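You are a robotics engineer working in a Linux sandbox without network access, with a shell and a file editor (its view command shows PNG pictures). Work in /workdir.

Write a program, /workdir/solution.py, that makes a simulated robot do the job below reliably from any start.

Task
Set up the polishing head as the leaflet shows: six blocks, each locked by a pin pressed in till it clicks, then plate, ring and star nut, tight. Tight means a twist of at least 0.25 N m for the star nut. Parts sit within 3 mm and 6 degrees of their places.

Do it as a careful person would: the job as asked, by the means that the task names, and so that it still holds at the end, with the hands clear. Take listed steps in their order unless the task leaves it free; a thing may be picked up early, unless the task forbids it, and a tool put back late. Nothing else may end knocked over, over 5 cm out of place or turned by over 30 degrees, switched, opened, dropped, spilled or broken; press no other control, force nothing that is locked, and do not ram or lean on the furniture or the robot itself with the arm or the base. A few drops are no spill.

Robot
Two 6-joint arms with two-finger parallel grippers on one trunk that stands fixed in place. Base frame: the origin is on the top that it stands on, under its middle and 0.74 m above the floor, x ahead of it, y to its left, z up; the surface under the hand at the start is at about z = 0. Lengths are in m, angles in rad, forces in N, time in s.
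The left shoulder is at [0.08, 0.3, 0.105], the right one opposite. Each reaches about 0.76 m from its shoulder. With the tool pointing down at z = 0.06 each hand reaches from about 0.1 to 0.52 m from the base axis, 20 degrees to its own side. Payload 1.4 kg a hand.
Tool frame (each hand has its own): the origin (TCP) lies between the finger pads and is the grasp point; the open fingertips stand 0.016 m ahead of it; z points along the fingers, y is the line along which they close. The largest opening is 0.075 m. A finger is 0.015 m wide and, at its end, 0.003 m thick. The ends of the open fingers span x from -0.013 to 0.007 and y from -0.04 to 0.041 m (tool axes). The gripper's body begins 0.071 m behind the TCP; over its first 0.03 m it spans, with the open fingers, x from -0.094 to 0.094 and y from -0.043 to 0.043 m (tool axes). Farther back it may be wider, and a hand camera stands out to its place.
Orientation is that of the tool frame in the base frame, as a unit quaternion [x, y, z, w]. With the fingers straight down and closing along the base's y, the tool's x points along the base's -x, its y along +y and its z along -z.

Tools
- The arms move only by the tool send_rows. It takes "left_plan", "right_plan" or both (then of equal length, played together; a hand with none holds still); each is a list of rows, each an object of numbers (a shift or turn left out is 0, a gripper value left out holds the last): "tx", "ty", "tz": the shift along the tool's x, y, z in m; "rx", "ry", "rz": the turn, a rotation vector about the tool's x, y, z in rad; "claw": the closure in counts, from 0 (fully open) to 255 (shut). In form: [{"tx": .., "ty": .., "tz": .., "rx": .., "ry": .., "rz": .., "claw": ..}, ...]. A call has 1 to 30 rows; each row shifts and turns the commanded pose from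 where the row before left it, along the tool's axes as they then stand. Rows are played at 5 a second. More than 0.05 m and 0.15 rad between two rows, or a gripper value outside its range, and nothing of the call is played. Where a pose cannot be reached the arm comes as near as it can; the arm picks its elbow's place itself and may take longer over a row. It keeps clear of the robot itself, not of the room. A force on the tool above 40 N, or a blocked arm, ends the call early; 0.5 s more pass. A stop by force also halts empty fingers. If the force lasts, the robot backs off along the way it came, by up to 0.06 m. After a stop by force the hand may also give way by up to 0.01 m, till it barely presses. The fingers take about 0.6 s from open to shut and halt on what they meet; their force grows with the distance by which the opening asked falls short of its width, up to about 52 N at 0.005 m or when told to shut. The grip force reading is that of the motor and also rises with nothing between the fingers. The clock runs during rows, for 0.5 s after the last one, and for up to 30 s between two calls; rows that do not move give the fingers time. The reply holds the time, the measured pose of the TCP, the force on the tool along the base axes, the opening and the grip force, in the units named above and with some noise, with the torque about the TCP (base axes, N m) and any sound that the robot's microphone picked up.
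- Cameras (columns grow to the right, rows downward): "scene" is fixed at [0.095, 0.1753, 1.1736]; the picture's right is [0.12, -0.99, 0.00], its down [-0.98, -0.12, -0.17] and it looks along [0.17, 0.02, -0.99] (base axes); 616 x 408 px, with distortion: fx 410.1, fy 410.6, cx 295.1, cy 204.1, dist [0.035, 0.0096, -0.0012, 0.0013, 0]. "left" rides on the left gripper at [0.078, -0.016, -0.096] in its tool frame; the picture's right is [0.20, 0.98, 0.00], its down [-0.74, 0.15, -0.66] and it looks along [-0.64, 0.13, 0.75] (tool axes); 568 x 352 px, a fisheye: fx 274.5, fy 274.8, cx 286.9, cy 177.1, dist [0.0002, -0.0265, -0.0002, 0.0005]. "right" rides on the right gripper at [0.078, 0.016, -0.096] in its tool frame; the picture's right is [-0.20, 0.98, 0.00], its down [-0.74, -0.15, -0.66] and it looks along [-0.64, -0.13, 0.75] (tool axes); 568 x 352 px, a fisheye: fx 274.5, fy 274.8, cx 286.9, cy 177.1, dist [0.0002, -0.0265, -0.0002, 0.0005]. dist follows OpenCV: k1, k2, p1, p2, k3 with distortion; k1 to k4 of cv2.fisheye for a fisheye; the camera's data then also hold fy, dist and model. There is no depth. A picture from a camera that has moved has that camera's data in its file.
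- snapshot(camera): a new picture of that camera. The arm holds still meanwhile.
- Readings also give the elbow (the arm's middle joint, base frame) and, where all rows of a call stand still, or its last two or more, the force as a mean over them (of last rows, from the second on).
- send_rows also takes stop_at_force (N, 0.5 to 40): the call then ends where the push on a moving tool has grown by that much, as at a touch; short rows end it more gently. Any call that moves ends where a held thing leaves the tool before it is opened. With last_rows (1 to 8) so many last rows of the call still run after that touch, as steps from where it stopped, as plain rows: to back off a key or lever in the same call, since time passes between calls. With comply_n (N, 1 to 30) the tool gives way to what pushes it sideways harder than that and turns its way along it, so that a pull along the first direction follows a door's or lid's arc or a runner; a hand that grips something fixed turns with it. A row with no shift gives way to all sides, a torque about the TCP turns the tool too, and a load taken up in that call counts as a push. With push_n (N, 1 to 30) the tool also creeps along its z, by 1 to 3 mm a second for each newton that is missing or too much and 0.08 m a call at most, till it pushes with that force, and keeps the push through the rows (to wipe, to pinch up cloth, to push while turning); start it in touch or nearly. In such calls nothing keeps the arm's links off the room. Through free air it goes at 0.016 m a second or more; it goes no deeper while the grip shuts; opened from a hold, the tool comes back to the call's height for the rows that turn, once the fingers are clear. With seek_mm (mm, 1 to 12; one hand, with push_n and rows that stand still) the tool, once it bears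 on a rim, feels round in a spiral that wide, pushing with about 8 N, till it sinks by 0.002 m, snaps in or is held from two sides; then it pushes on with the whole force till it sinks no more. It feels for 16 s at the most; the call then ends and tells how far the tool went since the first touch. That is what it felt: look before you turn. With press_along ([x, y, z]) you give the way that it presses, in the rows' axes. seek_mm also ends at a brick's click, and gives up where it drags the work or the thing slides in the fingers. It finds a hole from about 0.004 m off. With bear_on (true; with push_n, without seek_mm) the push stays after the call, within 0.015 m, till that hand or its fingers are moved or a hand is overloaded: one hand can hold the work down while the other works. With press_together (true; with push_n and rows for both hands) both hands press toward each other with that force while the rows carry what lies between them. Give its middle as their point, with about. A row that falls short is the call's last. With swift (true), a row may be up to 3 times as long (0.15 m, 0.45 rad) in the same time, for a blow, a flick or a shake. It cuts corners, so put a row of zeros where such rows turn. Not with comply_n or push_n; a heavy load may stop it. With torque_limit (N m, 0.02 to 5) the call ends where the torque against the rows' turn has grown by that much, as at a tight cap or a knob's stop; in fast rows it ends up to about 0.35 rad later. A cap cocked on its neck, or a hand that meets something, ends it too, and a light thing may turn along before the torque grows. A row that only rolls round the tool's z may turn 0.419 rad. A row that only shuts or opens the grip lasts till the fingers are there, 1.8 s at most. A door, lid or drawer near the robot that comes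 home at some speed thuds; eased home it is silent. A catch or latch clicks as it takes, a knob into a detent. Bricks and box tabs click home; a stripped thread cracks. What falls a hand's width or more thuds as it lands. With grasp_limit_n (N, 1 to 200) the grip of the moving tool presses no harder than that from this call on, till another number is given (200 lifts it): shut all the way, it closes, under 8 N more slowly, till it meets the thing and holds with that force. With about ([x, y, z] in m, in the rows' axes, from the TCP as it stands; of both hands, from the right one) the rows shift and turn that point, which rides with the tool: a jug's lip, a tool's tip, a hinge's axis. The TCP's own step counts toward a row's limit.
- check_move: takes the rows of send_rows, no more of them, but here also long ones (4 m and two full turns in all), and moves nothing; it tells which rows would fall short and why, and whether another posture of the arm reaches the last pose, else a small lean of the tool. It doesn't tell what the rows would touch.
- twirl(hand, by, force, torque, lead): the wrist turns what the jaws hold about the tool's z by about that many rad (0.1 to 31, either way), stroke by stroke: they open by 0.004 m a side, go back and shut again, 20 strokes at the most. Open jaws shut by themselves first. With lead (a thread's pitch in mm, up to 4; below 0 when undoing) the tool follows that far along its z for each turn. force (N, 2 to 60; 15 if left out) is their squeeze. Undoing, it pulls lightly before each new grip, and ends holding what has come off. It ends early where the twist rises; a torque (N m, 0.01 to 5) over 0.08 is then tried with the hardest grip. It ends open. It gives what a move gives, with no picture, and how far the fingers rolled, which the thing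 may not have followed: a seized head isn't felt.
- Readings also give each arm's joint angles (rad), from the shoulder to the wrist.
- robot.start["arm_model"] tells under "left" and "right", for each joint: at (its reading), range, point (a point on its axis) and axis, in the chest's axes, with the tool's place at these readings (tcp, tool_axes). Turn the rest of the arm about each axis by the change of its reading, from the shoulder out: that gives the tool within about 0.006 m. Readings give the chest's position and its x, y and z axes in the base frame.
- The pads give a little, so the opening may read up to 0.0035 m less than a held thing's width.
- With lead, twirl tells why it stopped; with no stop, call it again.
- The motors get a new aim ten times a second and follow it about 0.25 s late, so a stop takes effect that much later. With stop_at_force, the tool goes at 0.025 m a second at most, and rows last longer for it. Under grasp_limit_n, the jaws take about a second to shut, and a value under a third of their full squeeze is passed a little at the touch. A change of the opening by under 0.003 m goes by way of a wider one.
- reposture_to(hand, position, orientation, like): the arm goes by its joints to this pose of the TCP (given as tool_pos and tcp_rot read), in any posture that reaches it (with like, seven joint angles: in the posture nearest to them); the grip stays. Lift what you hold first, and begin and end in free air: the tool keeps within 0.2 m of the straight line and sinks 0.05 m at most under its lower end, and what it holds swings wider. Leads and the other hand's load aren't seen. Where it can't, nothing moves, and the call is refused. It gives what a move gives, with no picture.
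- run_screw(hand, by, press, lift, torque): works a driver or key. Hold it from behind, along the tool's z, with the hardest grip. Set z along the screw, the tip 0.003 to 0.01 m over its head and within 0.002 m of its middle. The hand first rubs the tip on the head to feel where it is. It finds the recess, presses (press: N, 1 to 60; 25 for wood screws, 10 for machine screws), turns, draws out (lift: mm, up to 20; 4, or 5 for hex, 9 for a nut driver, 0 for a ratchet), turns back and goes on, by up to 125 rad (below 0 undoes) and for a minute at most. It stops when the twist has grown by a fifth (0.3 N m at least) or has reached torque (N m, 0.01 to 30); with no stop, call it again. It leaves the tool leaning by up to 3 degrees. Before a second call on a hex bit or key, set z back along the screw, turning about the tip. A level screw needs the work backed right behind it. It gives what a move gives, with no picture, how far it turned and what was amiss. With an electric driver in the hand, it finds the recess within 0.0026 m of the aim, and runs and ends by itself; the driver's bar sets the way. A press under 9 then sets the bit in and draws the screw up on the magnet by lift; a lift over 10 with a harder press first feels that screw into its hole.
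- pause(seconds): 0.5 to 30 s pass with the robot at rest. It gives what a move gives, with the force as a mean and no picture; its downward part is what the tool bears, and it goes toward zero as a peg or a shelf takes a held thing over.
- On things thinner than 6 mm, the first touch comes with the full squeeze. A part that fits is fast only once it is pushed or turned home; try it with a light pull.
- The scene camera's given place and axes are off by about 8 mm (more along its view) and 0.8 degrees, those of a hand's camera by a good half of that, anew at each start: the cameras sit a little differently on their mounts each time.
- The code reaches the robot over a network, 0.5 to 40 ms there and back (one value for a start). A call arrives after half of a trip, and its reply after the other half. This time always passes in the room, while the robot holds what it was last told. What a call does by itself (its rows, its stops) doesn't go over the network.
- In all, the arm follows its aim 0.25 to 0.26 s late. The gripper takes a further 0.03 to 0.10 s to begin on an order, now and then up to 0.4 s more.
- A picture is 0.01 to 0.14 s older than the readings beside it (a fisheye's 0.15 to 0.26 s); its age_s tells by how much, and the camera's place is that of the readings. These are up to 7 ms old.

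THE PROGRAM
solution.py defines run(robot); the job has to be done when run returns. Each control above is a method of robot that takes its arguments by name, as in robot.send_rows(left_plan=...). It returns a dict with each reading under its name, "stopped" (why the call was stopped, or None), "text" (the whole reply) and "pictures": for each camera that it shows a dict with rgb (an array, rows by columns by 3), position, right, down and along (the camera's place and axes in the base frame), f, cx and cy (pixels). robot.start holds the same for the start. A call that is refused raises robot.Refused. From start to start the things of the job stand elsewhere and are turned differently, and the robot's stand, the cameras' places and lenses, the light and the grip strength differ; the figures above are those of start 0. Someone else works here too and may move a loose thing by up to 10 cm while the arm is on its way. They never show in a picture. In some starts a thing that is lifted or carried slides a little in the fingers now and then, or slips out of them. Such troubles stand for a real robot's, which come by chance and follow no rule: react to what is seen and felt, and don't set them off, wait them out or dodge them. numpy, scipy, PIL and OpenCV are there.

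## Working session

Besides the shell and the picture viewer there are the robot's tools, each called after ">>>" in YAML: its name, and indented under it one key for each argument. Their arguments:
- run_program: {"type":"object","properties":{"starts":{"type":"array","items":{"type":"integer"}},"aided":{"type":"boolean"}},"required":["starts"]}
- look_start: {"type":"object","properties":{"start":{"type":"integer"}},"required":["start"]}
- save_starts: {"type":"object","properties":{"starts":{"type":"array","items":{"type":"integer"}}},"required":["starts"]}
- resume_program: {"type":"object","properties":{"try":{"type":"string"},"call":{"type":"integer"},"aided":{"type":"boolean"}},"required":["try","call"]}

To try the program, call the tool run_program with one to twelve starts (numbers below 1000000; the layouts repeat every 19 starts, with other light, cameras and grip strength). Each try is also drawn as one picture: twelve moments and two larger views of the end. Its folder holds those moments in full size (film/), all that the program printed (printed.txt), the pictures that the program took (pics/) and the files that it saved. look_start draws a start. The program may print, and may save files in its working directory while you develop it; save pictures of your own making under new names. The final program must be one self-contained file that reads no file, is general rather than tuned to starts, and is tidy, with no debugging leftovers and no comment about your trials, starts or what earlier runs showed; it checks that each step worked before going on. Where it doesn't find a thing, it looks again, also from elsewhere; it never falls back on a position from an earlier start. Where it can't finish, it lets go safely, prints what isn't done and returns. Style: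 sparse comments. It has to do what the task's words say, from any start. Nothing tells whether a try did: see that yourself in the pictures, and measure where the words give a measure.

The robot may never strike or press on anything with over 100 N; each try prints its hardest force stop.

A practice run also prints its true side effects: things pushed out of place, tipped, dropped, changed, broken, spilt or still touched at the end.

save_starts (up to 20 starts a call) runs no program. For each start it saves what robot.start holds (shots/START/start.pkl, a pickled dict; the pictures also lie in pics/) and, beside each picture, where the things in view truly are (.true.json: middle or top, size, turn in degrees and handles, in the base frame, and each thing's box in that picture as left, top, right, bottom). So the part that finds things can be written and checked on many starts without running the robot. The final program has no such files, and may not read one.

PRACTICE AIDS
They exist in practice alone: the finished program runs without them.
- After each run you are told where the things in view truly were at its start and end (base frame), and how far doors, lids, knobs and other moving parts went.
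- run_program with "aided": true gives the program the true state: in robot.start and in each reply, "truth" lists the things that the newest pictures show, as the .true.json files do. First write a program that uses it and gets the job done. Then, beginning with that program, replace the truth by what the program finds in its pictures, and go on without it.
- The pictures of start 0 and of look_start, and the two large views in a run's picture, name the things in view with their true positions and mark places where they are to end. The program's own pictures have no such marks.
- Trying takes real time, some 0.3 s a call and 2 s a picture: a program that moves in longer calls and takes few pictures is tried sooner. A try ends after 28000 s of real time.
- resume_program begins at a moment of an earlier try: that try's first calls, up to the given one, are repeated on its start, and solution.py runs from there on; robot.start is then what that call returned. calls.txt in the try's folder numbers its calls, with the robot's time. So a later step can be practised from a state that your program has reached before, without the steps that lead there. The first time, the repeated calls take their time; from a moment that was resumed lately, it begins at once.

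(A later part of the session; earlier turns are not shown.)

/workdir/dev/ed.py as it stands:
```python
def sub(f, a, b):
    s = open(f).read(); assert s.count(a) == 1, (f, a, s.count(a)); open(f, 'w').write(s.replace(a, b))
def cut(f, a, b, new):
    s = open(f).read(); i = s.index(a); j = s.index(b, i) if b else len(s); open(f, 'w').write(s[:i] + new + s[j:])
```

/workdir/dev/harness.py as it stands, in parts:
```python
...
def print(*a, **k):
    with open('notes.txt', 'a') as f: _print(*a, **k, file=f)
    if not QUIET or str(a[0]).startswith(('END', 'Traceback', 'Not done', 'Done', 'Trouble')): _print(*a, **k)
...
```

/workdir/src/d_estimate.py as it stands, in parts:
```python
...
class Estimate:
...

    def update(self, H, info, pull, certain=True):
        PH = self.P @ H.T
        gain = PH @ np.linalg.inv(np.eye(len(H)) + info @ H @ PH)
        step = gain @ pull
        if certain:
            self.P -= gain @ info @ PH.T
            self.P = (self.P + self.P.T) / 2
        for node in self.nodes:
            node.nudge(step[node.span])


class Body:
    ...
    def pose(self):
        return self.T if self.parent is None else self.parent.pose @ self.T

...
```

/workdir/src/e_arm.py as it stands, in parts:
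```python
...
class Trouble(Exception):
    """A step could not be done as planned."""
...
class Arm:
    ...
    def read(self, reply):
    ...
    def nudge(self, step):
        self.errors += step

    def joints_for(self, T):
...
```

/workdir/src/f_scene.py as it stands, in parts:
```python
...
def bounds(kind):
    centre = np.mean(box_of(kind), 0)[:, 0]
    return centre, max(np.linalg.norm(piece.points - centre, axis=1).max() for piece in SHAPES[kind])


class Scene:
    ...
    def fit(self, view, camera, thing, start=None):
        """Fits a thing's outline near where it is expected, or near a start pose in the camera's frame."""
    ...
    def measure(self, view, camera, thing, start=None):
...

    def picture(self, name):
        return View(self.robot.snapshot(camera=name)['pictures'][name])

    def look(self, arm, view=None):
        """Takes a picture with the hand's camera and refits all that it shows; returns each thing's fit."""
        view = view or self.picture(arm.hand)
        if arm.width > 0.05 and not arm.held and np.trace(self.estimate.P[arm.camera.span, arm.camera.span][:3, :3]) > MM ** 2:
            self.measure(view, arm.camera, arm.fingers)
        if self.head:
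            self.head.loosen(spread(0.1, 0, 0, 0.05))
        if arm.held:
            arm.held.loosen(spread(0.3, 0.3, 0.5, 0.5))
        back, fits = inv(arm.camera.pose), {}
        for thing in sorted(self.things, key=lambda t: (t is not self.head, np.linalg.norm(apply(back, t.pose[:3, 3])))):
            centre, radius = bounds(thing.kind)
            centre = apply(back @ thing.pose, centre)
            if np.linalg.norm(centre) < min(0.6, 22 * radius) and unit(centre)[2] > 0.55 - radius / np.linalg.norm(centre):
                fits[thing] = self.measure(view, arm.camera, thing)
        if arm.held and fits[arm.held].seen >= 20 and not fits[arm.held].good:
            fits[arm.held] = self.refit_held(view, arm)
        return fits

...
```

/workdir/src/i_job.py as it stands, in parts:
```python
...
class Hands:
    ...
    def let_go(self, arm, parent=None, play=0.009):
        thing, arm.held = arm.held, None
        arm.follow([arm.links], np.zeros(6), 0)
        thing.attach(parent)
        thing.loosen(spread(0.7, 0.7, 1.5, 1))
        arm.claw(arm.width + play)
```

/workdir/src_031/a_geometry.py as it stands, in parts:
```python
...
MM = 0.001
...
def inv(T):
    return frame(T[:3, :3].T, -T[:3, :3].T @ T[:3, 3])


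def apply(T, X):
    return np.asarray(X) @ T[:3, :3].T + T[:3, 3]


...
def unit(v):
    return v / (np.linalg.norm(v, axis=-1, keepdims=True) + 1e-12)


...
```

```bash
cd /workdir && cat src/h_find.py src/i_job.py
```

```text
# ---------------------------------------------------------------- finding the things

WANTED = {'head': 1, 'holder': 1, 'block': 6, 'pin': 6, 'plate': 1, 'ring': 1, 'nut': 1}
# Height and radius of the patch that each kind shows from above (mm), and the turns to try (degrees).
PATCH = {'head': (31, 143, range(0, 60, 10)), 'holder': (14, 78, range(0, 180, 20)), 'block': (38, 32, range(0, 360, 30)),
         'pin': (18, 15, [0]), 'plate': (3, 51, [0]), 'ring': (8, 21, [0]), 'nut': (11, 21, (0, 20, 40))}
LEAST_EDGES = {'head': 100, 'holder': 30, 'block': 36, 'pin': 15, 'plate': 25, 'ring': 15, 'nut': 17}
CELL = 2.5 * MM


def tinted(view, kind):
    """Which pixels have the colour of that kind, judged against the table's."""
    rgb = cv2.GaussianBlur(view.rgb, (0, 0), 0.8)
    plain = rgb[rgb.min(2) > 0.7 * rgb.max(2)]
    level = plain.sum(1)
    r, g, b = np.moveaxis(rgb / np.median(plain[level > 0.6 * np.percentile(level, 85)], 0), 2, 0)
    if kind == 'head':
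        return b > 1.45 * r + 0.03
    if kind == 'block':
        return (r > 1.45 * g) & (g < 1.5 * b) & (r > 0.25)
    if kind == 'holder':
        return (r > 1.12 * b) & (g > b) & (g < 1.7 * b) & (r < 1.35 * g) & (g < 0.75)
    if kind == 'nut':
        return (g < 0.55) & (r < 1.25 * b) & (b < 1.6 * r)
    return (g > 1.8 * b) & (r > g) & (r > 0.2)


def unexplained(scene, view, camera):
    """The pixels that show neither the fingers nor a part that is known."""
    mask, back = np.ones((view.h, view.w), np.uint8), inv(camera.pose)
    for thing in [camera.parent.fingers] + [thing for thing in scene.things if thing.kind not in ('head', 'holder')]:
        for piece in thing.pieces:
            X = apply(back @ thing.pose, piece.points)
            if (unit(X)[:, 2] > 0.1).all():
                cv2.fillConvexPoly(mask, cv2.convexHull(view.project(X).round().astype(np.int32)), 0)
    return cv2.erode(mask, np.ones((3, 3), np.uint8)) > 0


def hints(scene, view, camera, kind):
    """Places on the table at which the picture suggests a thing of that kind, the likeliest first."""
    height, radius = PATCH[kind][0] * MM, PATCH[kind][1] * MM
    eye = camera.pose[:3, 3]
    steps = np.arange(-0.42, 0.42, CELL)
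    x, y = np.meshgrid(eye[0] + steps, eye[1] + steps)
    X = apply(inv(camera.pose), np.stack([x, y, np.full_like(x, height)], -1).reshape(-1, 3))
    uv = np.where(view.shows(X, 0)[:, None], view.project(X), -9).reshape(x.shape + (2,)).astype(np.float32)

    def flat(image):
        return cv2.remap(image.astype(np.float32), uv[..., 0], uv[..., 1], cv2.INTER_LINEAR)

    def mean(image, kernel, weights=1.0):
        return cv2.filter2D(image, -1, (weights * kernel / kernel.sum()).astype(np.float32), borderType=cv2.BORDER_CONSTANT)

    free, n = unexplained(scene, view, camera), int(1.7 * radius / CELL)
    offset = (np.arange(-n, n + 1) + 1j * np.arange(-n, n + 1)[:, None]) * CELL / radius
    if kind == 'plate':
        grey = cv2.GaussianBlur(np.log(flat(view.rgb.sum(2)) + 30), (0, 0), 1.0)
        slope = cv2.Sobel(grey, -1, 1, 0) + 1j * cv2.Sobel(grey, -1, 0, 1)
        slope = slope ** 2 / (abs(slope) ** 2 + 0.1 ** 2) * (cv2.erode(flat(free), np.ones((5, 5))) > 0.9)
        rim, outward = abs(abs(offset) - 1) < 0.05, np.exp(2j * np.angle(offset))
        score = mean(slope.real.copy(), rim, outward.real) + mean(slope.imag.copy(), rim, outward.imag)
    else:
        patch = flat(tinted(view, kind) & free)
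        score = mean(patch, abs(offset) < 1) - 0.7 * mean(patch, abs(abs(offset) - 1.5) < 0.2)
    from_arm = np.hypot(x - 0.06, abs(y) - 0.3)
    score[(from_arm < 0.06) | (from_arm > 0.7) | (np.hypot(x, y) < 0.065) | (x < -0.05)] = 0
    if kind != 'head':
        score[np.hypot(x - scene.head.T[0, 3], y - scene.head.T[1, 3]) < DISC_RADIUS] = 0
    for _ in range(WANTED[kind] + 4):
        k = np.unravel_index(score.argmax(), score.shape)
        if score[k] < 0.35:
            return
        yield np.array([x[k], y[k], 0.0])
        score[np.hypot(x - x[k], y - y[k]) < 1.2 * radius] = 0


def recognise(scene, view, camera, kind, place):
    """The pose in the camera's frame of a thing of that kind near a place, if its outline is there."""
    probe = scene.probe
    probe.kind = kind
    guesses = [[upright(place, turn * DEG) for turn in PATCH[kind][2]]]
    if kind == 'pin' and not scene.footing(kind, place) and np.linalg.norm(camera.pose[:3, 3] - place) < 0.46:
        guesses.append([upright(place, turn * DEG) @ shift(-0.018) @ FALLEN for turn in range(0, 360, 30)])
    for group in guesses:
        fits = []
        for T in group:
            scene.lay(probe, T)
            probe.loosen(spread(0, 1.5, 0.5, 0))
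            fits.append(scene.fit(view, camera, probe))
        fit = max(fits, key=lambda fit: fit.good * fit.count * fit.share)
        scene.tried = fit  #DEV
        share = 0.66 if probe.fallen else {'head': 0.55, 'holder': 0.7}.get(kind, 0.77)
        if fit.good and fit.count >= LEAST_EDGES[kind] and fit.share > share:
            return fit.T


def search(scene, view, camera, kind):
    """Adds to the scene the missing things of that kind that the picture shows."""
    for place in hints(scene, view, camera, kind) if scene.lacks(kind) else []:
        Z = recognise(scene, view, camera, kind, place)
        if Z is not None:
            T = camera.pose @ Z
            if all(apart(T, thing.pose) > 0.02 for thing in scene.things if thing.kind != 'holder' and kind != 'holder'):
                thing = scene.add(kind, T)
                thing.loosen(spread(30, 0, 0, 0))
                scene.measure(view, camera, thing, Z)
                print('   found', kind, thing.fallen, thing.pose[:3, 3], round(yaw_of(thing.pose @ inv(thing.rest)) / DEG), round(scene.tried.share, 2), scene.tried.count)  #DEV
        if not scene.lacks(kind):
            return


def review(scene, arm, sought=None):
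    """Takes a picture, strikes off the loose things that are gone and adds those that it newly shows."""
    view = scene.picture(arm.hand)
    fits = scene.look(arm, view)
    for thing, fit in fits.items():
        plain = fit.seen >= 24 and np.linalg.norm((thing.pose - arm.camera.pose)[:3, 3]) < 0.35
        if fit.gone and thing in scene.loose() and (plain or thing is sought):
            scene.forget(thing)
    for kind in WANTED:
        if kind == 'head' or scene.head:
            search(scene, view, arm.camera, kind)
    return fits
# ---------------------------------------------------------------- handling

PARK = np.array([np.pi / 4, -0.25, 1.95, 1.2, 0.0, 0.0])
GRIP_TOLERANCE = spread(1.2, 1.5, 2, 2)
IN_HAND = spread(1.5, 1, 3, 3)


def mirrored(q, hand):
    return q * [SIDE[hand], 1, 1, 1, SIDE[hand], SIDE[hand]]


class Hands:
    """Carrying, taking and letting go."""

    def __init__(self, scene):
        self.scene, self.planner, self.busy = scene, Planner(scene), set(scene.arms.values())
        self.tried = None

    def rise(self, arm):
        """Joint path from where the arm is up to the height at which it travels."""
        lowest = apply(arm.pose, arm.outline())[:, 2].min()
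        for upright_for in (0.02, 0.008, -1.0):
            way = ladder(arm, arm.pose, arm.width, TRAVEL_HEIGHT - lowest, upright_for) if lowest < TRAVEL_HEIGHT - 0.01 else [None]
            if way:
                return [arm.joints_for(T) for T in way[1:]]
        return list(np.linspace(arm.q, np.r_[arm.q[0], arm.q[1] - 0.3, arm.q[2:]], 8)[1:])

    def go(self, arm, goal):
        path = self.rise(arm)
        path += path[-1:] + self.planner.route(arm, path[-1] if path else arm.q, goal)
        arm.follow(path, check=True)

    def park(self, arm):
        if arm in self.busy:
            self.go(arm, mirrored(PARK, arm.hand))
            self.busy.discard(arm)

    def move(self, arm, goal):
        for other in self.scene.arms.values():
            if other is not arm:
                self.park(other)
        self.busy.add(arm)
        self.go(arm, goal)

    def travel(self, arm, T):
        self.move(arm, arm.joints_for(T))

    def withdraw(self, arm):
        path = self.rise(arm)
        if path:
            arm.follow(path, check=True)

    def descend(self, arm, way, height):
        """Follows a way down to that height over its lower end. A halt on the way shows how far the arm sags there."""
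        for stop in way[0][2, 3] + height + np.array([0.02, 0.0]):
            k = next((k for k, T in enumerate(way) if T[2, 3] > stop + MM), len(way) - 1)
            goal = between(way[k - 1], way[k], min(1.0, (stop - way[k - 1][2, 3]) / (way[k][2, 3] - way[k - 1][2, 3])))
            poses = [T for T in way[:k - 1:-1] if T[2, 3] < arm.pose[2, 3] + 5 * MM] + [goal]
            arm.follow(arm.line(poses[0], 0.015) + [arm.joints_for(T) for T in poses[1:]], check=True)

    def outlook(self, arm, way, point):
        """A pose at or beside the top of a way from which the camera has a point well in view."""
        def cost(T):
            x, y, z = apply(inv(T @ arm.camera.T), point)
            return max(0.0, abs(np.arctan2(y, z)) - 24 * DEG) * 30 + 20 * apart(T, way[-1]) + (0 if reachable(arm, T, arm.width) else np.inf)
        back = unit(way[-1][:3, 0] * [1, 1, 0])
        return min((shift(*distance * back) @ way[-1] for distance in np.arange(6) * 0.02), key=cost)

    def sight(self, arm, thing):
        """Whether a new picture shows the thing well."""
        fit = review(self.scene, arm, thing).get(thing)
        if thing not in self.scene.things:
            raise Trouble(f'the {thing.kind} has been moved')
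        return bool(fit and fit.good)

    def take(self, arm, thing, grip):
        def plan(near=None):
            found = self.planner.taking(arm, thing, grip, near=near)
            if found is None:
                raise Trouble(f'no room to grip the {thing.kind}')
            return found

        stance, seen = plan(), False
        self.tried = arm, stance.T
        self.travel(arm, self.outlook(arm, stance.way, thing.pose[:3, 3]))
        for height in (0.028, 0.0):
            seen |= self.sight(arm, thing)
            stance = plan(stance.T)
            if abs(arm.width - stance.width) > 5 * MM:
                arm.claw(stance.width)
            if height:
                self.descend(arm, stance.way, height)
        if not seen:
            raise Trouble(f'the {thing.kind} cannot be seen well enough')
        arm.settle(shift(0, 0, 0.025) @ stance.T, spread(1.5, 5, 2, 2), PAD)
        arm.glide(stance.T, 0.007)
        arm.settle(stance.T, GRIP_TOLERANCE, PAD)
        print('   grip miss', vec(arm.miss(stance.T, PAD)), 'gap', round(stance.gap / MM, 1))  #DEV
        self.grasp(arm, thing, grip.width)

    def grasp(self, arm, thing, width):
        opening = arm.width
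        arm.claw(0)
        print('   width', arm.width)  #DEV
        if not -4.5 * MM < arm.width - width < 4.5 * MM:
            arm.claw(opening)
            raise Trouble(f'the {thing.kind} was not gripped as planned')
        thing.attach(arm)
        thing.loosen(IN_HAND)
        arm.held, arm.grasped = thing, arm.width

    def bring(self, arm, place):
        """Carries the held thing to the start of its way into a place; returns its end pose on the head and the heading."""
        thing, stance = arm.held, None
        for arrived in (False, True):
            stance = self.planner.fitting(arm, thing, place, inv(thing.T), arm.width, stance and stance.T)
            if stance is None:
                raise Trouble(f'the {thing.kind} cannot be fitted as it is held')
            self.tried = arm, stance.T
            if not arrived:
                self.travel(arm, stance.way[-1])
                if not self.sight(arm, thing):
                    raise Trouble(f'the {thing.kind} cannot be seen well in the hand')
        self.descend(arm, stance.way, 0.0)
        return inv(self.scene.head.pose) @ stance.pose, stance.heading

    def set_down(self, arm, spot):
        thing = arm.held
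        stance = self.planner.stance(arm, thing, spot, inv(thing.T), arm.width + 0.012)
        if stance is None:
            raise Trouble(f'the {thing.kind} cannot be set down as it is held')
        self.travel(arm, stance.way[-1])
        self.sight(arm, thing)
        self.descend(arm, stance.way, 0.008)
        arm.settle(shift(0, 0, 0.006) @ stance.pose @ inv(thing.T), spread(3, 3, 1.5, 6), thing.T[:3, 3])
        arm.glide(shift(0, 0, -MM) @ stance.pose @ inv(thing.T), 0.003, arm.bear(-3 * UP, thing.T[:3, 3]))
        self.let_go(arm)
        self.scene.lay(thing, thing.pose)

    def let_go(self, arm, parent=None, play=0.009):
        thing, arm.held = arm.held, None
        arm.follow([arm.links], np.zeros(6), 0)
        thing.attach(parent)
        thing.loosen(spread(0.7, 0.7, 1.5, 1))
        arm.claw(arm.width + play)
```

```bash
cd /workdir && cat src/j_fit.py src/k_run.py
```

```text
# ---------------------------------------------------------------- fitting

TIGHT = 0.5
POISE = {'pin': (-3, 4), 'plate': (2, 22), 'ring': (-3, 4)}


class Fitting:
    """One try at getting the held thing into its place."""

    def __init__(self, hands, arm, place):
        self.hands, self.scene, self.arm, self.thing = hands, hands.scene, arm, arm.held
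        self.seat, self.heading = hands.bring(arm, place)

    def aim(self, step):
        """The tool pose that puts the thing at this step from its seat."""
        return self.scene.head.pose @ self.seat @ step @ inv(self.thing.T)

    def off(self, point=np.zeros(3)):
        """Where a point of the thing is, from where it belongs, in the seat's axes."""
        return apply(inv(self.scene.head.pose @ self.seat) @ self.thing.pose, point) - point

    def above(self):
        return self.off()[2] - mouth(self.thing.kind)

    def push(self, force, point=np.zeros(3)):
        return self.arm.bear((self.scene.head.pose @ self.seat)[:3, :3] @ force, apply(self.thing.T, point))

    def rel(self, tag):  #DEV
        turn = upright([0, 0, 0], self.heading * (self.thing.kind != 'block'))  #DEV
        base = shift(0, 0, mouth(self.thing.kind) * (self.thing.kind != 'block'))  #DEV
        print('    ', tag, self.arm.robot.t, vec(untwist(inv(self.scene.head.pose @ self.seat @ base @ turn) @ self.thing.pose @ turn)))  #DEV

    def run(self, aside):
        kind = self.thing.kind
        if kind == 'block':
            return self.seat_block()
        if kind == 'nut':
            return self.start_nut(aside)
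        if not self.enter(aside):
            return False
        self.lower()
        return self.above() < -2.5 * MM and self.lock() if kind == 'pin' else self.off()[2] < 5 * MM

    def seat_block(self):
        """Sets the block's narrow end down between the rails, slides it to the hub and lays it flat."""
        arm, inward = self.arm, np.array([-1.0, 0.0, 0.0])
        self.scene.look(arm)
        self.rel('seen')  #DEV
        arm.settle(self.aim(toe_down(22, 13, 14)), spread(1, 2, 1.15, 1), apply(self.thing.T, TOE))
        arm.glide(self.aim(toe_down(22, 2.5, 14)), 0.004, np.zeros(6), 1)
        self.rel('down')  #DEV
        if self.off(TOE)[2] > 5.5 * MM:
            return False
        arm.glide(self.aim(toe_down(0, 2.5, 12)), 0.005, self.push(inward, TOE), 0)
        arm.glide(self.aim(toe_down(-0.7, 0.5, 6)), 0.003, self.push(inward, TOE), 0)
        arm.glide(self.aim(toe_down(-0.7, 0, 0)), 0.003, self.push(inward / 2, TOE) + self.push(-4 * UP))
        self.scene.look(arm)
        self.rel('flat')  #DEV
        return abs(self.off(TOE)[2]) < 3.5 * MM

    def poise(self, step, height, tolerance):
        """Brings the thing to where the shoulder alone can lower it by that height to this step."""
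        foot = self.thing.T[:3, 3]
        self.arm.settle(shift(*-height * self.arm.arc(foot)) @ self.aim(step), tolerance, foot)

    def touch(self):
        """Lowers the thing till it bears on the mouth of its place."""
        for force in (3, 5):
            self.arm.sink(self.thing.T[:3, 3], max(self.above(), MM), force)
            self.rel('down')  #DEV
            if self.above() < 1.5 * MM:
                break

    def enter(self, aside):
        """Slides a leaning round part over the mouth of its place till it catches, then sets it upright."""
        arm, kind = self.arm, self.thing.kind
        step, along = functools.partial(at_mouth, kind, self.heading), rz(self.heading)[:, 0]
        ahead, height = POISE[kind]
        self.scene.look(arm)
        self.rel('hover')  #DEV
        arm.glide(self.aim(step(ahead, aside, height + 2)), 0.007)
        self.scene.look(arm)
        self.rel('seen')  #DEV
        if kind == 'plate':
            arm.settle(self.aim(step(ahead, aside, height)), spread(0.8, 2, 2, 6), self.thing.T[:3, 3], 3)
            self.rel('settled')  #DEV
            arm.glide(self.aim(step(ahead, aside, 15)), 0.004, np.zeros(6), 0)
            arm.glide(self.aim(step(-2, aside, 6)), 0.004, np.zeros(6), 0)
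        else:
            self.poise(step(ahead, aside, 0), height * MM, spread(0.8, 2.5, 2, 6))
            self.rel('settled')  #DEV
        self.touch()
        for force in (1.5, 3):
            arm.glide(self.aim(step(2, aside, -0.5)), 0.002, self.push(force * along - 3 * UP), 1)
            self.rel('slid')  #DEV
            if self.off() @ along > 0 or self.above() < -1.5 * MM:
                break
        arm.glide(self.aim(step(0, 0, -3, 0)), 0.006, self.push(0.5 * along - 3 * UP))
        self.rel('upright')  #DEV
        self.scene.look(arm)
        self.rel('seen')  #DEV
        return np.hypot(*self.off()[:2]) < 3.5 * MM and self.above() < -1.5 * MM

    def lower(self):
        self.arm.glide(self.aim(np.eye(4)), 0.005, self.push(-3 * UP))
        self.scene.look(self.arm)
        self.rel('lowered')  #DEV

    def lock(self):
        """Presses the pin in till it clicks."""
        for force in (10, 18, 28):
            if not self.arm.snapped:
                self.arm.press(force)
                self.rel(f'pressed {force}')  #DEV
        return self.arm.snapped

    def start_nut(self, aside):
        """Centres the nut on the stud, turns it by one stroke and tries with a light pull whether the thread has taken."""
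        arm, top = self.arm, shift(aside * MM / 2, 0, mouth('nut'))
        self.scene.look(arm)
        arm.glide(self.aim(shift(0, 0, 6 * MM) @ top), 0.005)
        self.scene.look(arm)
        self.poise(top, 4 * MM, spread(0.5, 2, 1, 6))
        self.rel('settled')  #DEV
        self.touch()
        arm.glide(self.aim(shift(0, 0, -MM) @ top @ screwed(STROKE)), 0.018, self.push(-4 * UP))
        self.rel('turned')  #DEV
        low = self.off()[2]
        arm.glide(shift(0, 0, 3 * MM) @ arm.pose, 0.002, self.push(2 * UP))
        self.rel('pulled')  #DEV
        return self.off()[2] < low + 2 * MM and np.hypot(*self.off()[:2]) < 3.5 * MM


class Tightening:
    """Runs the nut down stroke by stroke and pulls it tight."""

    def __init__(self, hands, arm, nut, grip):
        self.hands, self.scene, self.arm, self.nut, self.grip = hands, hands.scene, arm, nut, grip

    def turn(self, angle, step, **stops):
        """Turns the held nut; returns the angle that it went."""
        arm, before = self.arm, self.nut.pose
        axis = self.scene.head.pose @ shift(0, 0, (inv(self.scene.head.pose) @ before)[2, 3])
        arm.glide(axis @ screwed(angle) @ inv(axis) @ arm.pose, step, arm.bear(-1.5 * UP, PAD), **stops)
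        print('    turn', arm.robot.t, round(angle / DEG), round(-yaw_of(inv(before) @ self.nut.pose) / DEG, 1), 'lag', (arm.command - arm.q) / DEG, arm.force, arm.reply[arm.hand + '_torque'])  #DEV
        return -yaw_of(inv(before) @ self.nut.pose)

    def regrip(self):
        arm, nut = self.arm, self.nut
        self.hands.let_go(arm, self.scene.head, 0.02)
        nut.put(upright([0, 0, nut.T[2, 3]], yaw_of(nut.T)), spread(0.2, 0.7, 0.3, 6), self.scene.head)
        stance = self.hands.planner.stance(arm, nut, nut.pose, self.grip.T, arm.width)
        if stance is None:
            raise Trouble('no room to turn the nut')
        arm.glide(stance.T, 0.026)
        self.scene.look(arm)
        print('    nut at', vec(untwist(nut.T)), [(t['centre'], t['yaw']) for t in arm.robot.truth or [] if 'nut' in t['name']])  #DEV
        stance = self.hands.planner.stance(arm, nut, nut.pose, self.grip.T, arm.width, near=stance.T) or stance
        arm.settle(stance.T, spread(1.2, 1.5, 2, 5), PAD, 2)
        self.hands.grasp(arm, nut, self.grip.width)

    def tight(self):
        """Leans on the nut with the wrist. It is tight if it holds that twist without turning."""
        for _ in range(3):
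            gone = self.turn(5 * DEG, 0.004)
            twist_read = self.arm.reply[self.arm.hand + '_torque'][2]
            if gone < 1.2 * DEG and twist_read > TIGHT:
                print(f'The star nut holds a twist of {twist_read:.2f} N m as read.')
                return True
        return False

    def run(self):
        for _ in range(30):
            left = (inv(self.scene.head.pose @ places('nut')[0]) @ self.nut.pose)[2, 3]
            gone = self.turn(STROKE, 0.026 if left > 2.8 * MM else 0.007, torque_limit=0.25)
            if gone < STROKE - 15 * DEG and self.tight():
                return True
            self.regrip()
        return False
# ---------------------------------------------------------------- the job

# Postures of the left arm that show the table: four look down, four look ahead.
VIEWPOINTS = np.array([[-45, -2, 92, 80, 25, -90], [0, -2, 92, 80, 25, -90], [0, -2, 92, 80, -25, 90], [35, -2, 92, 80, -25, 90],
                       [-60, -10, 100, 82, 0, 0], [-20, -10, 100, 82, 0, 0], [20, -10, 100, 82, 0, 0], [50, -14, 105, 82, 0, 30]]) * DEG
PATIENCE = 10


class Job:
    def __init__(self, robot):
        self.scene = Scene(robot)
        self.hands, self.calibrated = Hands(self.scene), set()
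        self.planner, self.arms = self.hands.planner, list(self.scene.arms.values())
        for arm in self.arms:
            arm.resume()

    def calibrate(self, arm):
        """Looks at the head in three postures, which shows how the arm and its camera truly stand."""
        self.calibrated.add(arm)
        outward = (self.scene.head.pose[:3, 3] - arm_base(arm.hand))[:2]
        x, y = arm_base(arm.hand)[:2] + min(np.linalg.norm(outward) - 0.04, 0.36) * unit(outward)
        for turn, height, tilt in ((0, 0.2, 0.2), (0.7, 0.16, 0.2), (-0.7, 0.16, 0.1)):
            self.hands.travel(arm, tool([x, y, height], np.arctan2(outward[1], outward[0]) + turn, tilt))
            self.scene.look(arm)

    def survey(self, kinds):
        """Looks from one viewpoint after another till none of these kinds is missing."""
        def remoteness(view):
            arm, q = view
            camera = fk(q, arm.hand) @ arm.camera.T
            middle = camera[:3, 3] - camera[:3, 2] * camera[2, 3] / camera[2, 2]
            return np.linalg.norm(middle - self.scene.lost[-1]) + 0.1 * (arm not in self.hands.busy)

        views = [(arm, mirrored(q, arm.hand)) for group in (VIEWPOINTS[:4], VIEWPOINTS[4:]) for arm in self.arms for q in group]
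        for arm, q in sorted(views, key=remoteness) if self.scene.lost else views:
            if not any(self.scene.lacks(kind) for kind in kinds):
                break
            if self.scene.head and arm not in self.calibrated:
                self.calibrate(arm)
            self.hands.move(arm, q)
            review(self.scene, arm)
        self.scene.lost.clear()

    def find_all(self):
        self.survey(WANTED)
        for arm in self.arms:
            if self.scene.head and arm not in self.calibrated:
                self.calibrate(arm)
        return self.scene.head is not None

    def place_next(self, kind):
        """Moves one more thing of that kind; true once all of them are in their places."""
        if self.scene.lost or not any(thing.kind == kind and thing.place is None for thing in self.scene.things):
            self.survey([other for other in WANTED if other != 'holder'])
        move = self.planner.next_move(kind)
        if move is None:
            self.planner.barred.clear()
            for thing in self.scene.loose(kind):
                self.scene.forget(thing)
            raise Trouble(f'no {kind} is found that can be put in place')
        print('MOVE', kind, self.scene.robot.n, self.scene.robot.t, move.thing.pose[:3, 3], move.arm.hand, move.place, 'tilt', round(lean_of(move.grip.T @ frame(DOWN, [0, 0, 0])) / DEG), move.grip.width)  #DEV
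        self.hands.take(move.arm, move.thing, move.grip)
        if move.spot is not None:
            self.hands.set_down(move.arm, move.spot)
        else:
            self.insert(move.arm, move.place)
            self.hands.let_go(move.arm, self.scene.head)
            self.confirm(move.arm, move.thing, move.place)
        return sum(thing.kind == kind and thing.place is not None for thing in self.scene.things) == WANTED[kind]

    def insert(self, arm, place):
        """Tries to fit the held thing, a little to either side if need be, and then with the hand turned another way."""
        kind, arm.snapped = arm.held.kind, False
        for _ in range(3):
            try:
                if any(Fitting(self.hands, arm, place).run(aside) for aside in (0, 0, 1.5, -1.5)):
                    return
            except Blocked as trouble:
                if kind == 'pin' and arm.snapped:
                    return
                print(f'Trouble: {trouble}.')
            print('Trouble: stance barred')  #DEV
            self.planner.barred.append(self.hands.tried)
        raise Trouble(f'the {kind} does not go in')

    def confirm(self, arm, thing, place):
        """Checks from above that a thing sits in its place. A pin's click and the pull on the nut have shown that already."""
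        seat = places(thing.kind)[place]
        if thing.kind in ('pin', 'nut'):
            thing.place = place
        self.hands.withdraw(arm)
        thing.loosen(spread(1, 1, 2, 2))
        fit = self.scene.look(arm).get(thing)
        off = inv(seat) @ thing.T
        print('   seated', thing.kind, vec(untwist(off)), fit and (fit.good, fit.seen))  #DEV
        if thing.place is None and fit and (fit.gone or np.linalg.norm(off[:3, 3]) > 3 * MM or lean_of(off) > 4 * DEG):
            raise Trouble(f'the {thing.kind} does not sit in its place')
        thing.place = place
        if thing.kind != 'nut':
            thing.put(seat, spread(0.5, 0.3, 0.3, 0.7), self.scene.head)

    def tighten(self):
        nut = next(thing for thing in self.scene.things if thing.kind == 'nut')
        options = [(found.cost + grip.cost, arm, grip) for arm in self.arms for grip in grips('nut')
                   for found in [self.planner.taking(arm, nut, grip)] if found]
        if not options:
            self.planner.barred.clear()
            raise Trouble('no room to turn the nut')
        _, arm, grip = min(options, key=lambda option: option[0])
        self.hands.take(arm, nut, grip)
        tight = Tightening(self.hands, arm, nut, grip).run()
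        self.hands.let_go(arm, self.scene.head, 0.02)
        return tight

    def free_hands(self):
        """Gets rid of what a hand still holds, without dropping it."""
        for arm in self.arms:
            thing = arm.held
            if arm.dropped:
                arm.held = None
                thing.attach(None)
                self.scene.forget(thing)
            elif thing and thing.place is not None:
                self.hands.let_go(arm, self.scene.head)
            elif thing:
                as_held = SimpleNamespace(T=inv(thing.T), width=arm.width)
                usual = min(grips(thing.kind, thing.fallen), key=lambda grip: np.linalg.norm(untwist(thing.T @ grip.T)))
                move = self.planner.relay(thing, [(arm, as_held)], [(arm, usual)])
                if move is None:
                    raise Trouble(f'no spot to put the {thing.kind} down')
                self.hands.set_down(arm, move.spot)

    def finish(self):
        for arm in self.arms:
            self.hands.park(arm)
        return True

    def persist(self, step):
        """Repeats a step till it reports that it is through, getting over troubles on the way."""
        troubles = 0
        for _ in range(4 * PATIENCE):
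            checkpoint(self.scene.robot, self)  #DEV
            try:
                self.free_hands()
                if step():
                    return True
            except Trouble as trouble:
                print(f'Trouble: {trouble}.')
                if self.hands.tried:
                    self.planner.barred.append(self.hands.tried)
                troubles += 1
                if troubles == PATIENCE:
                    break
            self.hands.tried = None
        return False

    def run(self):
        steps = {'finding the head': self.find_all}
        for kind, name in (('block', 'blocks'), ('pin', 'lock pins'), ('plate', 'clamp plate'), ('ring', 'water ring'), ('nut', 'star nut')):
            steps['fitting the ' + name] = functools.partial(self.place_next, kind)
        steps['tightening the star nut'] = self.tighten
        left = list(steps)
        left = left[getattr(self, 'stage', 0):]  #DEV
        while left and self.persist(steps[left[0]]):
            left.pop(0)
            self.stage = len(steps) - len(left)  #DEV
            if self.stage == LAST_STAGE: break  #DEV
        self.persist(self.finish)
        print('Not done: ' + ', '.join(left) + '.' if left else 'Done: the polishing head is set up.')


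def run(robot):
    Job(robot).run()
```

```bash
cd /workdir && cat dev/ed.py dev/x20.py dev/harness.py dev/common.py dev/n1.py
```

```text
def sub(f, a, b):
    s = open(f).read(); assert s.count(a) == 1, (f, a, s.count(a)); open(f, 'w').write(s.replace(a, b))
def cut(f, a, b, new):
    s = open(f).read(); i = s.index(a); j = s.index(b, i) if b else len(s); open(f, 'w').write(s[:i] + new + s[j:])
def main(robot):
    (restore(robot, RESUME[0]) if RESUME else Job(robot)).run()
QUIET = True
# ================================================================ development harness (not part of the final program)
import time, pickle, os, io, sys, traceback
np.set_printoptions(precision=2, suppress=True, linewidth=170)
class Logged:
    def __init__(s, robot, n=0):
        s._r = robot; s.start = robot.start; s.Refused = robot.Refused; s.n = n; s.log = [('start', {}, robot.start)]; s.t = robot.start.get('t', 0); s.truth = robot.start.get('truth'); s.wait = 0
    def __getattr__(s, name):
        def f(**kw):
            s.n += 1; t0 = time.time()
            try: r = getattr(s._r, name)(**kw)
            except s.Refused as e:
                s.log.append((name, kw, {'refused': str(e)})); print('REFUSED', name, e); raise
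            s.wait += time.time() - t0
            q = dict(r); q['pictures'] = {c: {**p, 'rgb': cv2.imencode('.png', np.asarray(p['rgb']))[1]} for c, p in (r.get('pictures') or {}).items()}
            s.log.append((name, kw, q)); s.t = r.get('t', s.t)
            if r.get('truth'): s.truth = r['truth']
            extra = [l for l in r['text'].split('\n') if not l.startswith(('left_', 'right_', 'chest', 't:', 'left joints allow', 'right joints allow', 'every row', 'truth'))]
            if extra and name not in ('snapshot', 'check_move'): print(f'  [{s.n}] {name}:', ' | '.join(extra)[:400])
            return r
        return f
class P_(pickle.Pickler):
    def persistent_id(s, o):
        if isinstance(o, Logged): return 'robot'
        if isinstance(o, type) and globals().get(o.__name__) is o and o.__name__ not in ('SimpleNamespace', 'Rotation', 'ConvexHull'): return 'c:' + o.__name__
def checkpoint(robot, state, tag=''):
    with open(f'state_{robot.n}.pkl', 'wb') as f: P_(f).dump(state)
    print(f'CHECKPOINT {robot.n} {tag} t={robot.t}')
def restore(robot, path):
    class U(pickle.Unpickler):
        def persistent_load(s, k): return robot if k == 'robot' else globals()[k[2:]]
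    out = U(open(path, 'rb')).load(); hs = out[0] if isinstance(out, tuple) else out
    for a in hs.scene.arms.values():
        if not hasattr(a, 'aim'): a.aim = fk(a.command, a.hand)
        if not hasattr(a, 'drag'): a.drag = np.zeros((2, 6))
    return out
NAMES = {'polishing head': 'head', 'abrasive block': 'block', 'lock pin': 'pin', 'clamp plate': 'plate', 'water ring': 'ring', 'star nut': 'nut'}
def true_things(truth):
    return [(NAMES[t['name']], upright([*t['centre'][:2], t['foot_top_z'][0] + (DISC_TOP if t['name'] == 'polishing head' else 0)], t['yaw'] * DEG), t) for t in truth if t['name'] in NAMES]
def vec(x): return np.r_[x[:3] / MM, x[3:] / DEG].round(1)
def sketch(view, fits, name):
    s = 2; im = cv2.resize((255 * (view.rgb[..., ::-1] / 255) ** .8).astype(np.uint8), None, fx=s, fy=s, interpolation=cv2.INTER_CUBIC)
    for f in fits:
        if not hasattr(f, 'samples'): continue
        good = np.zeros(len(f.found), bool); good[np.flatnonzero(f.found)[abs(f.r) < .9]] = True
        for u, g in zip(view.project(apply(f.T, f.samples.X)), good): cv2.circle(im, tuple(((u + .5) * s - .5).round().astype(int).tolist()), 1, ((0, 255, 0) if f.good else (0, 255, 255)) if g else (255, 0, 255), -1)
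    cv2.imwrite(name, im, [cv2.IMWRITE_JPEG_QUALITY, 88])
_look = Scene.look
def look_(self, arm, view=None, *a, **k):
    view = view or self.picture(arm.hand); t0 = time.process_time()
    fits = _look(self, arm, view, *a, **k); sketch(view, fits.values(), f'fit_{self.robot.n:04d}.jpg')
    print(f'  [{self.robot.n}] look {arm.hand} {time.process_time() - t0:.1f}s', ' '.join(f"{t.kind[:2]}{self.things.index(t)}:{f.share:.2f}/{f.strain:.0f}{'' if f.good else '!'}" for t, f in fits.items() if f.seen > 10))
    return fits
Scene.look = look_
_print = print
def print(*a, **k):
    with open('notes.txt', 'a') as f: _print(*a, **k, file=f)
    if not QUIET or str(a[0]).startswith(('END', 'Traceback', 'Not done', 'Done', 'Trouble')): _print(*a, **k)
QUIET = False; LAST_STAGE = 99
def run(robot):
    robot = Logged(robot, RESUME[1] if RESUME else 0); t0 = time.time()
    try: main(robot)
    except Exception: print(traceback.format_exc())
    finally:
        pickle.dump(robot.log, open('log.pkl', 'wb')); print(f'END calls {robot.n} sim {robot.t} real {time.time() - t0:.0f} waiting {robot.wait:.0f}')
import sys,re,glob
import numpy as np
np.set_printoptions(precision=1,suppress=True,linewidth=200)
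def attempts(run,kind):
    for d in sorted(glob.glob(f'/workdir/runs/{run}_start*'),key=lambda d:int(d.split('start')[1])):
        mv=None; cur=None; out=[]; n=0
        for l in open(d+'/notes.txt'):
            w=l.split()
            if not w: continue
            m=re.match(r'\s*\[(\d+)\]',l)
            if m: n=int(m.group(1))
            if w[0]=='MOVE': mv=l; cur=None
            if mv and mv.split()[1]==kind:
                if w[0] in('hover',) or (kind=='block' and w[0]=='seen') or (kind=='nut' and w[0]=='settled'): cur=dict(s=d.split('start')[1],mv=mv.strip(),ok=False,n=n); out.append(cur)
                if cur is not None and l.startswith('     ') and '[' in l and w[0] not in('turn','nut'):
                    k=w[0]+('2' if w[0] in cur else ''); cur[k]=np.array(l[l.index('[')+1:l.index(']')].split(),float)
                if cur is not None and w[0]=='seated': cur['ok']=True; cur['seated']=l.strip()
                if cur is not None and w[0]=='Trouble:': cur['tr']=l.strip()
        yield from out
if __name__=='__main__':
    A=list(attempts(sys.argv[1],sys.argv[2])); print(len(A),'attempts',sum(a['ok'] for a in A),'ok')
    for a in A:
        if not a['ok'] or len(sys.argv)>3:
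            m=a['mv'].split(']')[1].split()
            print(a['s'],a['n'],'OK' if a['ok'] else '--',m[0][0],m[1],'t'+m[3],*[f"{k[:4]} {' '.join('%.1f'%x for x in a[k][:3])}|" for k in ('seen','settled','down','slid','upright','seen2','flat','turned','pulled','lowered','pressed2') if k in a],a.get('tr','')[9:30])
```

```bash
cd /workdir && cat > /tmp/e1.py <<'EOF'
exec(open('/workdir/dev/ed.py').read())
sub('src/d_estimate.py', '''    def update(self, H, info, pull, certain=True):''', '''    def state(self):
        return self.P.copy(), [dict(vars(node)) for node in self.nodes]

    def restore(self, state):
        self.P = state[0].copy()
        for node, values in zip(self.nodes, state[1]):
            vars(node).update(values)

    def update(self, H, info, pull, certain=True):''')
sub('src/e_arm.py', '        self.errors += step\n', '        self.errors = self.errors + step\n')
cut('src/f_scene.py', '        back, fits = inv(arm.camera.pose), {}\n', '        if arm.held and fits[arm.held].seen', '''        back, shown = inv(arm.camera.pose), []
        for thing in sorted(self.things, key=lambda t: (t is not self.head, np.linalg.norm(apply(back, t.pose[:3, 3])))):
            centre, radius = bounds(thing.kind)
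            centre = apply(back @ thing.pose, centre)
            if np.linalg.norm(centre) < min(0.6, 22 * radius) and unit(centre)[2] > 0.55 - radius / np.linalg.norm(centre):
                shown.append(thing)
        fits = self.measure_all(view, arm.camera, shown)
''')
sub('src/f_scene.py', '''    def picture(self, name):''', '''    def measure_all(self, view, camera, things):
        """Fits the head first. If the parts on it then disagree, fits it last and keeps what matches more edges."""
        before, outcomes = self.estimate.state(), []
        for order in (things, things[1:] + things[:1]):
            self.estimate.restore(before)
            fits = {thing: self.measure(view, camera, thing) for thing in order}
            outcomes.append((sum(fit.good * fit.count for fit in fits.values()), fits, self.estimate.state()))
            if self.head not in fits or not any(fit.gone for thing, fit in fits.items() if thing.parent is self.head):
                break
        if len(outcomes) > 1: print('   two orders', [o[0] for o in outcomes])  #DEV
        _, fits, state = max(outcomes, key=lambda outcome: outcome[0])
        self.estimate.restore(state)
        return fits

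    def picture(self, name):''')
sub('src/i_job.py', '''        stance = self.planner.stance(arm, thing, spot, inv(thing.T), arm.width + 0.012)
        if stance is None:
            raise Trouble(f'the {thing.kind} cannot be set down as it is held')
''', '''        for play in (0.026, 0.012):
            stance = self.planner.stance(arm, thing, spot, inv(thing.T), arm.width + play)
            if stance:
                break
        else:
            raise Trouble(f'the {thing.kind} cannot be set down as it is held')
''')
sub('src/i_job.py', '''        self.let_go(arm)
''', '''        self.let_go(arm, play=play - 3 * MM)
''')
EOF
python3 /tmp/e1.py && python3 build.py x20 && ls dev && cat dev/lib.py | head -40; grep -n "two orders\|look" runs/034_start2/notes.txt | head -40; grep -h "look" runs/031_start{3,5,7}/notes.txt | grep -c '!' ;  grep -h "look" runs/031_start{3,5,7}/notes.txt | wc -l
```

```text
1948 lines
ba2.py
ba3.py
ba4.py
ba5.py
ba6.py
ba7.py
base0.py
cams5.pkl
common.py
ctx.sh
d1.py
d2.py
d3.py
d4.py
d5.py
e1.py
e2.py
e3.py
e4.py
ed.py
g1.py
g2.py
harness.py
headba.py
headfit.pkl
k1.pkl
k1.py
k10.py
k2.py
k3.py
k4.py
k5.py
k6.py
k7.py
k8.py
k9.py
kin0.py
lay.pkl
lay2.pkl
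lay2.py
lib.py
lib0.py
mont.py
n1.py
n2.py
o1.txt
o2.txt
p10.py
p11.py
p3.py
p4.py
p5.py
p6.py
p7.py
p8.py
p9.py
plansim.py
r1.py
shapes.py
t.py
vis0.py
x1.py
x10.py
x11.py
x12.py
x13.py
x14.py
x15.py
x2.py
x20.py
x21.py
x22.py
x23.py
x3.py
x4.py
x5.py
x6.py
x7.py
x8.py
x9.py
import glob, pickle, os, sys, time
for _f in sorted(glob.glob('/workdir/src/[a-z]_*.py')): exec(compile(open(_f).read(), _f, 'exec'))
from mont import mont
np.set_printoptions(precision=3, suppress=True, linewidth=170)
def reading(r, h): return frame(Rotation.from_quat(r[h + '_tcp_rot']).as_matrix(), r[h + '_tool_pos'])
def load(run):
    L = pickle.load(open(glob.glob(f'/workdir/runs/{run}*/log.pkl')[0], 'rb')); out = []
    for n, k, r in L:
        if 'left_tool_pos' in r: last = r
        if n == 'snapshot':
            v = View(r['pictures'][k['camera']]); v.hand = k['camera']; v.r = last; v.truth = r.get('truth'); out.append(v)
    return out, L[0][2].get('truth')
def draw(v, fits, s=2.0, crop=None, gamma=1.0):
    im = cv2.resize((255 * (v.rgb[..., ::-1] / 255) ** gamma).astype(np.uint8), None, fx=s, fy=s, interpolation=cv2.INTER_CUBIC)
    U = []
    for f in fits:
        if not hasattr(f, 'samples'): continue
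        good = np.zeros(len(f.found), bool); good[np.flatnonzero(f.found)[abs(f.r) < .9]] = True
        uv = v.project(apply(f.T, f.samples.X)); U.append(uv)
        for u, g in zip(uv, good): cv2.circle(im, tuple(((u + .5) * s - .5).round().astype(int).tolist()), 1, (0, 255, 0) if g else (255, 0, 255), -1)
    if crop and U:
        c = (np.vstack(U).mean(0) * s).astype(int); im = cv2.copyMakeBorder(im, crop, crop, crop, crop, 0)[c[1] + crop // 2:c[1] + crop // 2 + crop, c[0] + crop // 2:c[0] + crop // 2 + crop]
    return im
def bundle(make, g, free, obs, rounds=3, reach=(3, 2), verbose=True):
    """obs: list of [view, T, spread, scene, arg]; make(g, arg) -> pieces"""
    for rnd in range(rounds):
        A = np.eye(len(free)) * 1e-2; b = np.zeros(len(free)); cache = {}; R = []
        for o in obs:
            v, T, spread, scene, arg = o[:5]
            if arg not in cache: cache[arg] = (make(g, arg), [make({**g, k: g[k] + 0.01}, arg) for k in free])
            P, Ps = cache[arg]
            if len(o) == 5: o.append(T)
            f = fit_pose(v, P, o[5], spread, scene, reach, start=T); o[1] = f.T; o[6:] = [f]
            if f.count < 15: continue
            idx = [P.index(p) for p in f.samples.shown]
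            def pts(Q): return np.vstack([Q[k].points[P[k].last[0]] * P[k].last[2][:, None] + Q[k].points[P[k].last[1]] * (1 - P[k].last[2][:, None]) for k in idx])[f.samples.index][f.found]
            X = pts(P); Y = apply(f.T, X); gain = v.f[0] / np.linalg.norm(Y, axis=1); r = (f.planes * Y).sum(1) * gain; loc = f.planes @ f.T[:3, :3]
            J = np.c_[loc, np.cross(X, loc)] * gain[:, None]; Jg = np.stack([((pts(Q) - X) * loc).sum(1) * gain / .01 for Q in Ps], 1)
            sc = max(.45, reach[-1] / 3.5); w = .25 / sc ** 2 / (1 + (r / sc) ** 2) ** 1.5; W = np.diag(np.array(spread) ** -2.)
            Hi = np.linalg.inv(J.T @ (J * w[:, None]) + W); B = Jg.T @ (J * w[:, None])
1:  [288] look left 0.4s he0:0.89/1 bl2:1.00/0 bl14:0.95/1 bl3:0.90/1 bl1:1.00/0! bl4:0.83/0!
2:  [291] look left 0.1s 
3:  [296] look left 0.4s he0:0.98/1 bl2:0.99/1 bl14:0.84/0 bl3:0.91/1 bl5:1.00/1
4:  [299] look left 0.2s he0:1.00/1 bl2:1.00/1 bl3:1.00/0
5:  [306] look right 0.6s he0:0.71/0 bl4:0.94/1 pi10:0.86/0 pi9:0.95/0 pi8:0.91/0 bl1:0.86/1 pl12:0.90/1 ho6:0.92/1 pi7:0.96/0 bl5:0.88/1 pi11:0.95/0 bl14:0.82/0 bl2:0.82/0
9:  [309] look right 0.3s he0:0.80/1 ho6:1.00/1 pi10:0.86/1 pi9:0.89/0 pi7:0.94/1 nu13:0.90/1 pl12:1.00/0 bl1:0.76/0 ri15:0.57/0!
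10:  [315] look right 0.2s ho6:1.00/1 pi9:0.78/1 pi10:0.74/1 pi7:0.89/1 nu13:0.93/1 pl12:0.98/1 ri15:0.58/0!
13:  [320] look right 0.3s he0:0.96/0 pi7:0.78/1 bl14:1.00/1 bl1:1.00/1
14:  [325] look right 1.4s he0:0.99/1 bl2:0.97/0 bl14:0.85/1 bl1:0.97/2 pi7:0.62/0
16:  [327] look right 0.5s he0:0.93/1 bl14:0.95/1 bl1:0.99/1 bl2:1.00/1
22:  [332] look right 0.3s he0:0.82/4 bl2:0.24/1! bl14:0.35/2! bl1:0.97/2
24:  [334] look right 0.4s he0:0.82/1 bl2:0.25/2! bl14:0.37/2! bl1:0.99/2
29:  [343] look right 0.3s he0:0.98/1 bl14:0.96/2 bl1:0.98/1
33:  [346] look right 0.5s he0:0.94/1 pi8:1.00/1 pi10:0.97/0 ho6:1.00/2 pi9:0.97/0 bl4:0.95/2 bl5:0.76/1 bl1:0.85/1 nu13:0.91/1 pl12:1.00/1 ri15:0.50/0! bl14:0.83/1 bl2:0.86/1
34:  [352] look right 0.7s he0:0.86/1 pi8:0.98/1 pi10:0.98/0 ho6:0.99/3 pi9:0.96/0 bl4:0.96/2 pl12:0.97/0 bl1:0.78/1 nu13:0.90/0 ri15:0.79/1 bl14:0.75/0!
37:  [357] look right 0.7s he0:0.93/1 pi10:1.00/1 bl1:1.00/2 bl4:0.90/2 pl12:1.00/1 pi8:0.95/0 pi11:0.88/0 pi9:0.89/0 ho6:1.00/1 ri15:0.83/0
38:  [362] look right 0.6s he0:1.00/0 pi10:1.00/1 bl1:1.00/1 bl4:0.85/1 pl12:1.00/1 pi8:0.95/0 pi11:0.76/0 pi9:0.80/0 ho6:0.96/1 ri15:0.64/0!
40:  [364] look right 0.6s he0:0.98/1 pi10:0.96/0 bl1:0.97/1 bl4:0.90/1 pl12:0.97/1 pi8:0.86/0 pi11:0.79/0 pi9:0.90/0 ho6:0.98/1 nu13:0.91/0
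46:  [370] look right 0.5s he0:0.97/0 bl1:0.97/1 pi10:1.00/0! bl4:0.85/1 pl12:1.00/1 pi8:0.82/0 pi9:0.95/0 ho6:1.00/1
48:  [372] look right 0.4s he0:0.98/1 bl1:0.98/1 pi10:1.00/0! bl4:0.88/1 pl12:1.00/1 pi8:0.95/0 pi9:1.00/0 ho6:1.00/1
53:  [381] look right 0.7s he0:0.95/1 bl1:1.00/1 pi10:0.95/1 bl4:0.92/1 pl12:1.00/1 pi11:0.92/0 pi8:0.85/0 pi9:0.89/0 ho6:0.99/1
57:  [384] look right 0.6s he0:0.95/1 pi11:0.69/1! pi8:1.00/1 ho6:0.99/1 pi9:0.97/0 bl4:0.95/1 bl5:0.76/1 nu13:0.93/0 bl1:0.90/1 pl12:1.00/0 pi10:0.86/0 ri15:0.78/0 bl14:0.76/0 bl2:0.87/0
58:  [390] look right 0.6s he0:0.86/0! pi11:0.97/1 pi8:1.00/1 ho6:1.00/1 bl4:0.91/2 bl5:0.83/0 nu13:0.96/1 pl12:1.00/0 bl1:0.95/0 bl14:0.81/0
61:  [395] look right 0.6s he0:0.92/1 pi8:1.00/1 bl4:0.84/1 bl1:0.94/1 pi10:1.00/0 pi11:1.00/0 pi16:0.77/1 pi9:0.96/0 pl12:0.97/1 ho6:0.83/0
62:  [400] look right 0.7s he0:0.89/1 pi8:0.98/1 bl4:0.81/2 bl1:0.87/1 pi10:1.00/1 pi11:0.92/0 pi16:0.79/0 pi9:0.97/0 pl12:0.99/1 ho6:0.98/0
64:  [402] look right 0.5s he0:0.91/0 pi8:1.00/1 bl4:1.00/2 bl5:0.66/1 bl1:0.88/2 pi10:1.00/0 pi11:0.81/0 pi16:0.83/0 pl12:0.98/1 ho6:0.77/0
70:  [407] look right 0.7s he0:0.93/1 bl4:0.82/2 bl5:0.81/1 pi8:0.93/0! bl1:0.85/1 pi11:0.92/0 pi16:0.80/0 pl12:0.96/1 pi9:0.73/0! ho6:0.86/0
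72:  [409] look right 0.7s he0:0.95/3 bl4:0.99/2 bl5:0.92/1 pi8:1.00/0! bl1:0.85/1 pi11:0.63/0 pi16:0.69/1 pl12:0.98/1 ho6:0.88/1
77:  [418] look right 0.6s he0:0.92/0 bl4:1.00/1 bl5:1.00/0! pi8:1.00/1 bl1:0.94/1 pi10:1.00/0! pi11:0.94/0 pi16:0.73/0 pi9:0.93/0 pl12:0.97/1 ho6:0.78/0
243
552
```

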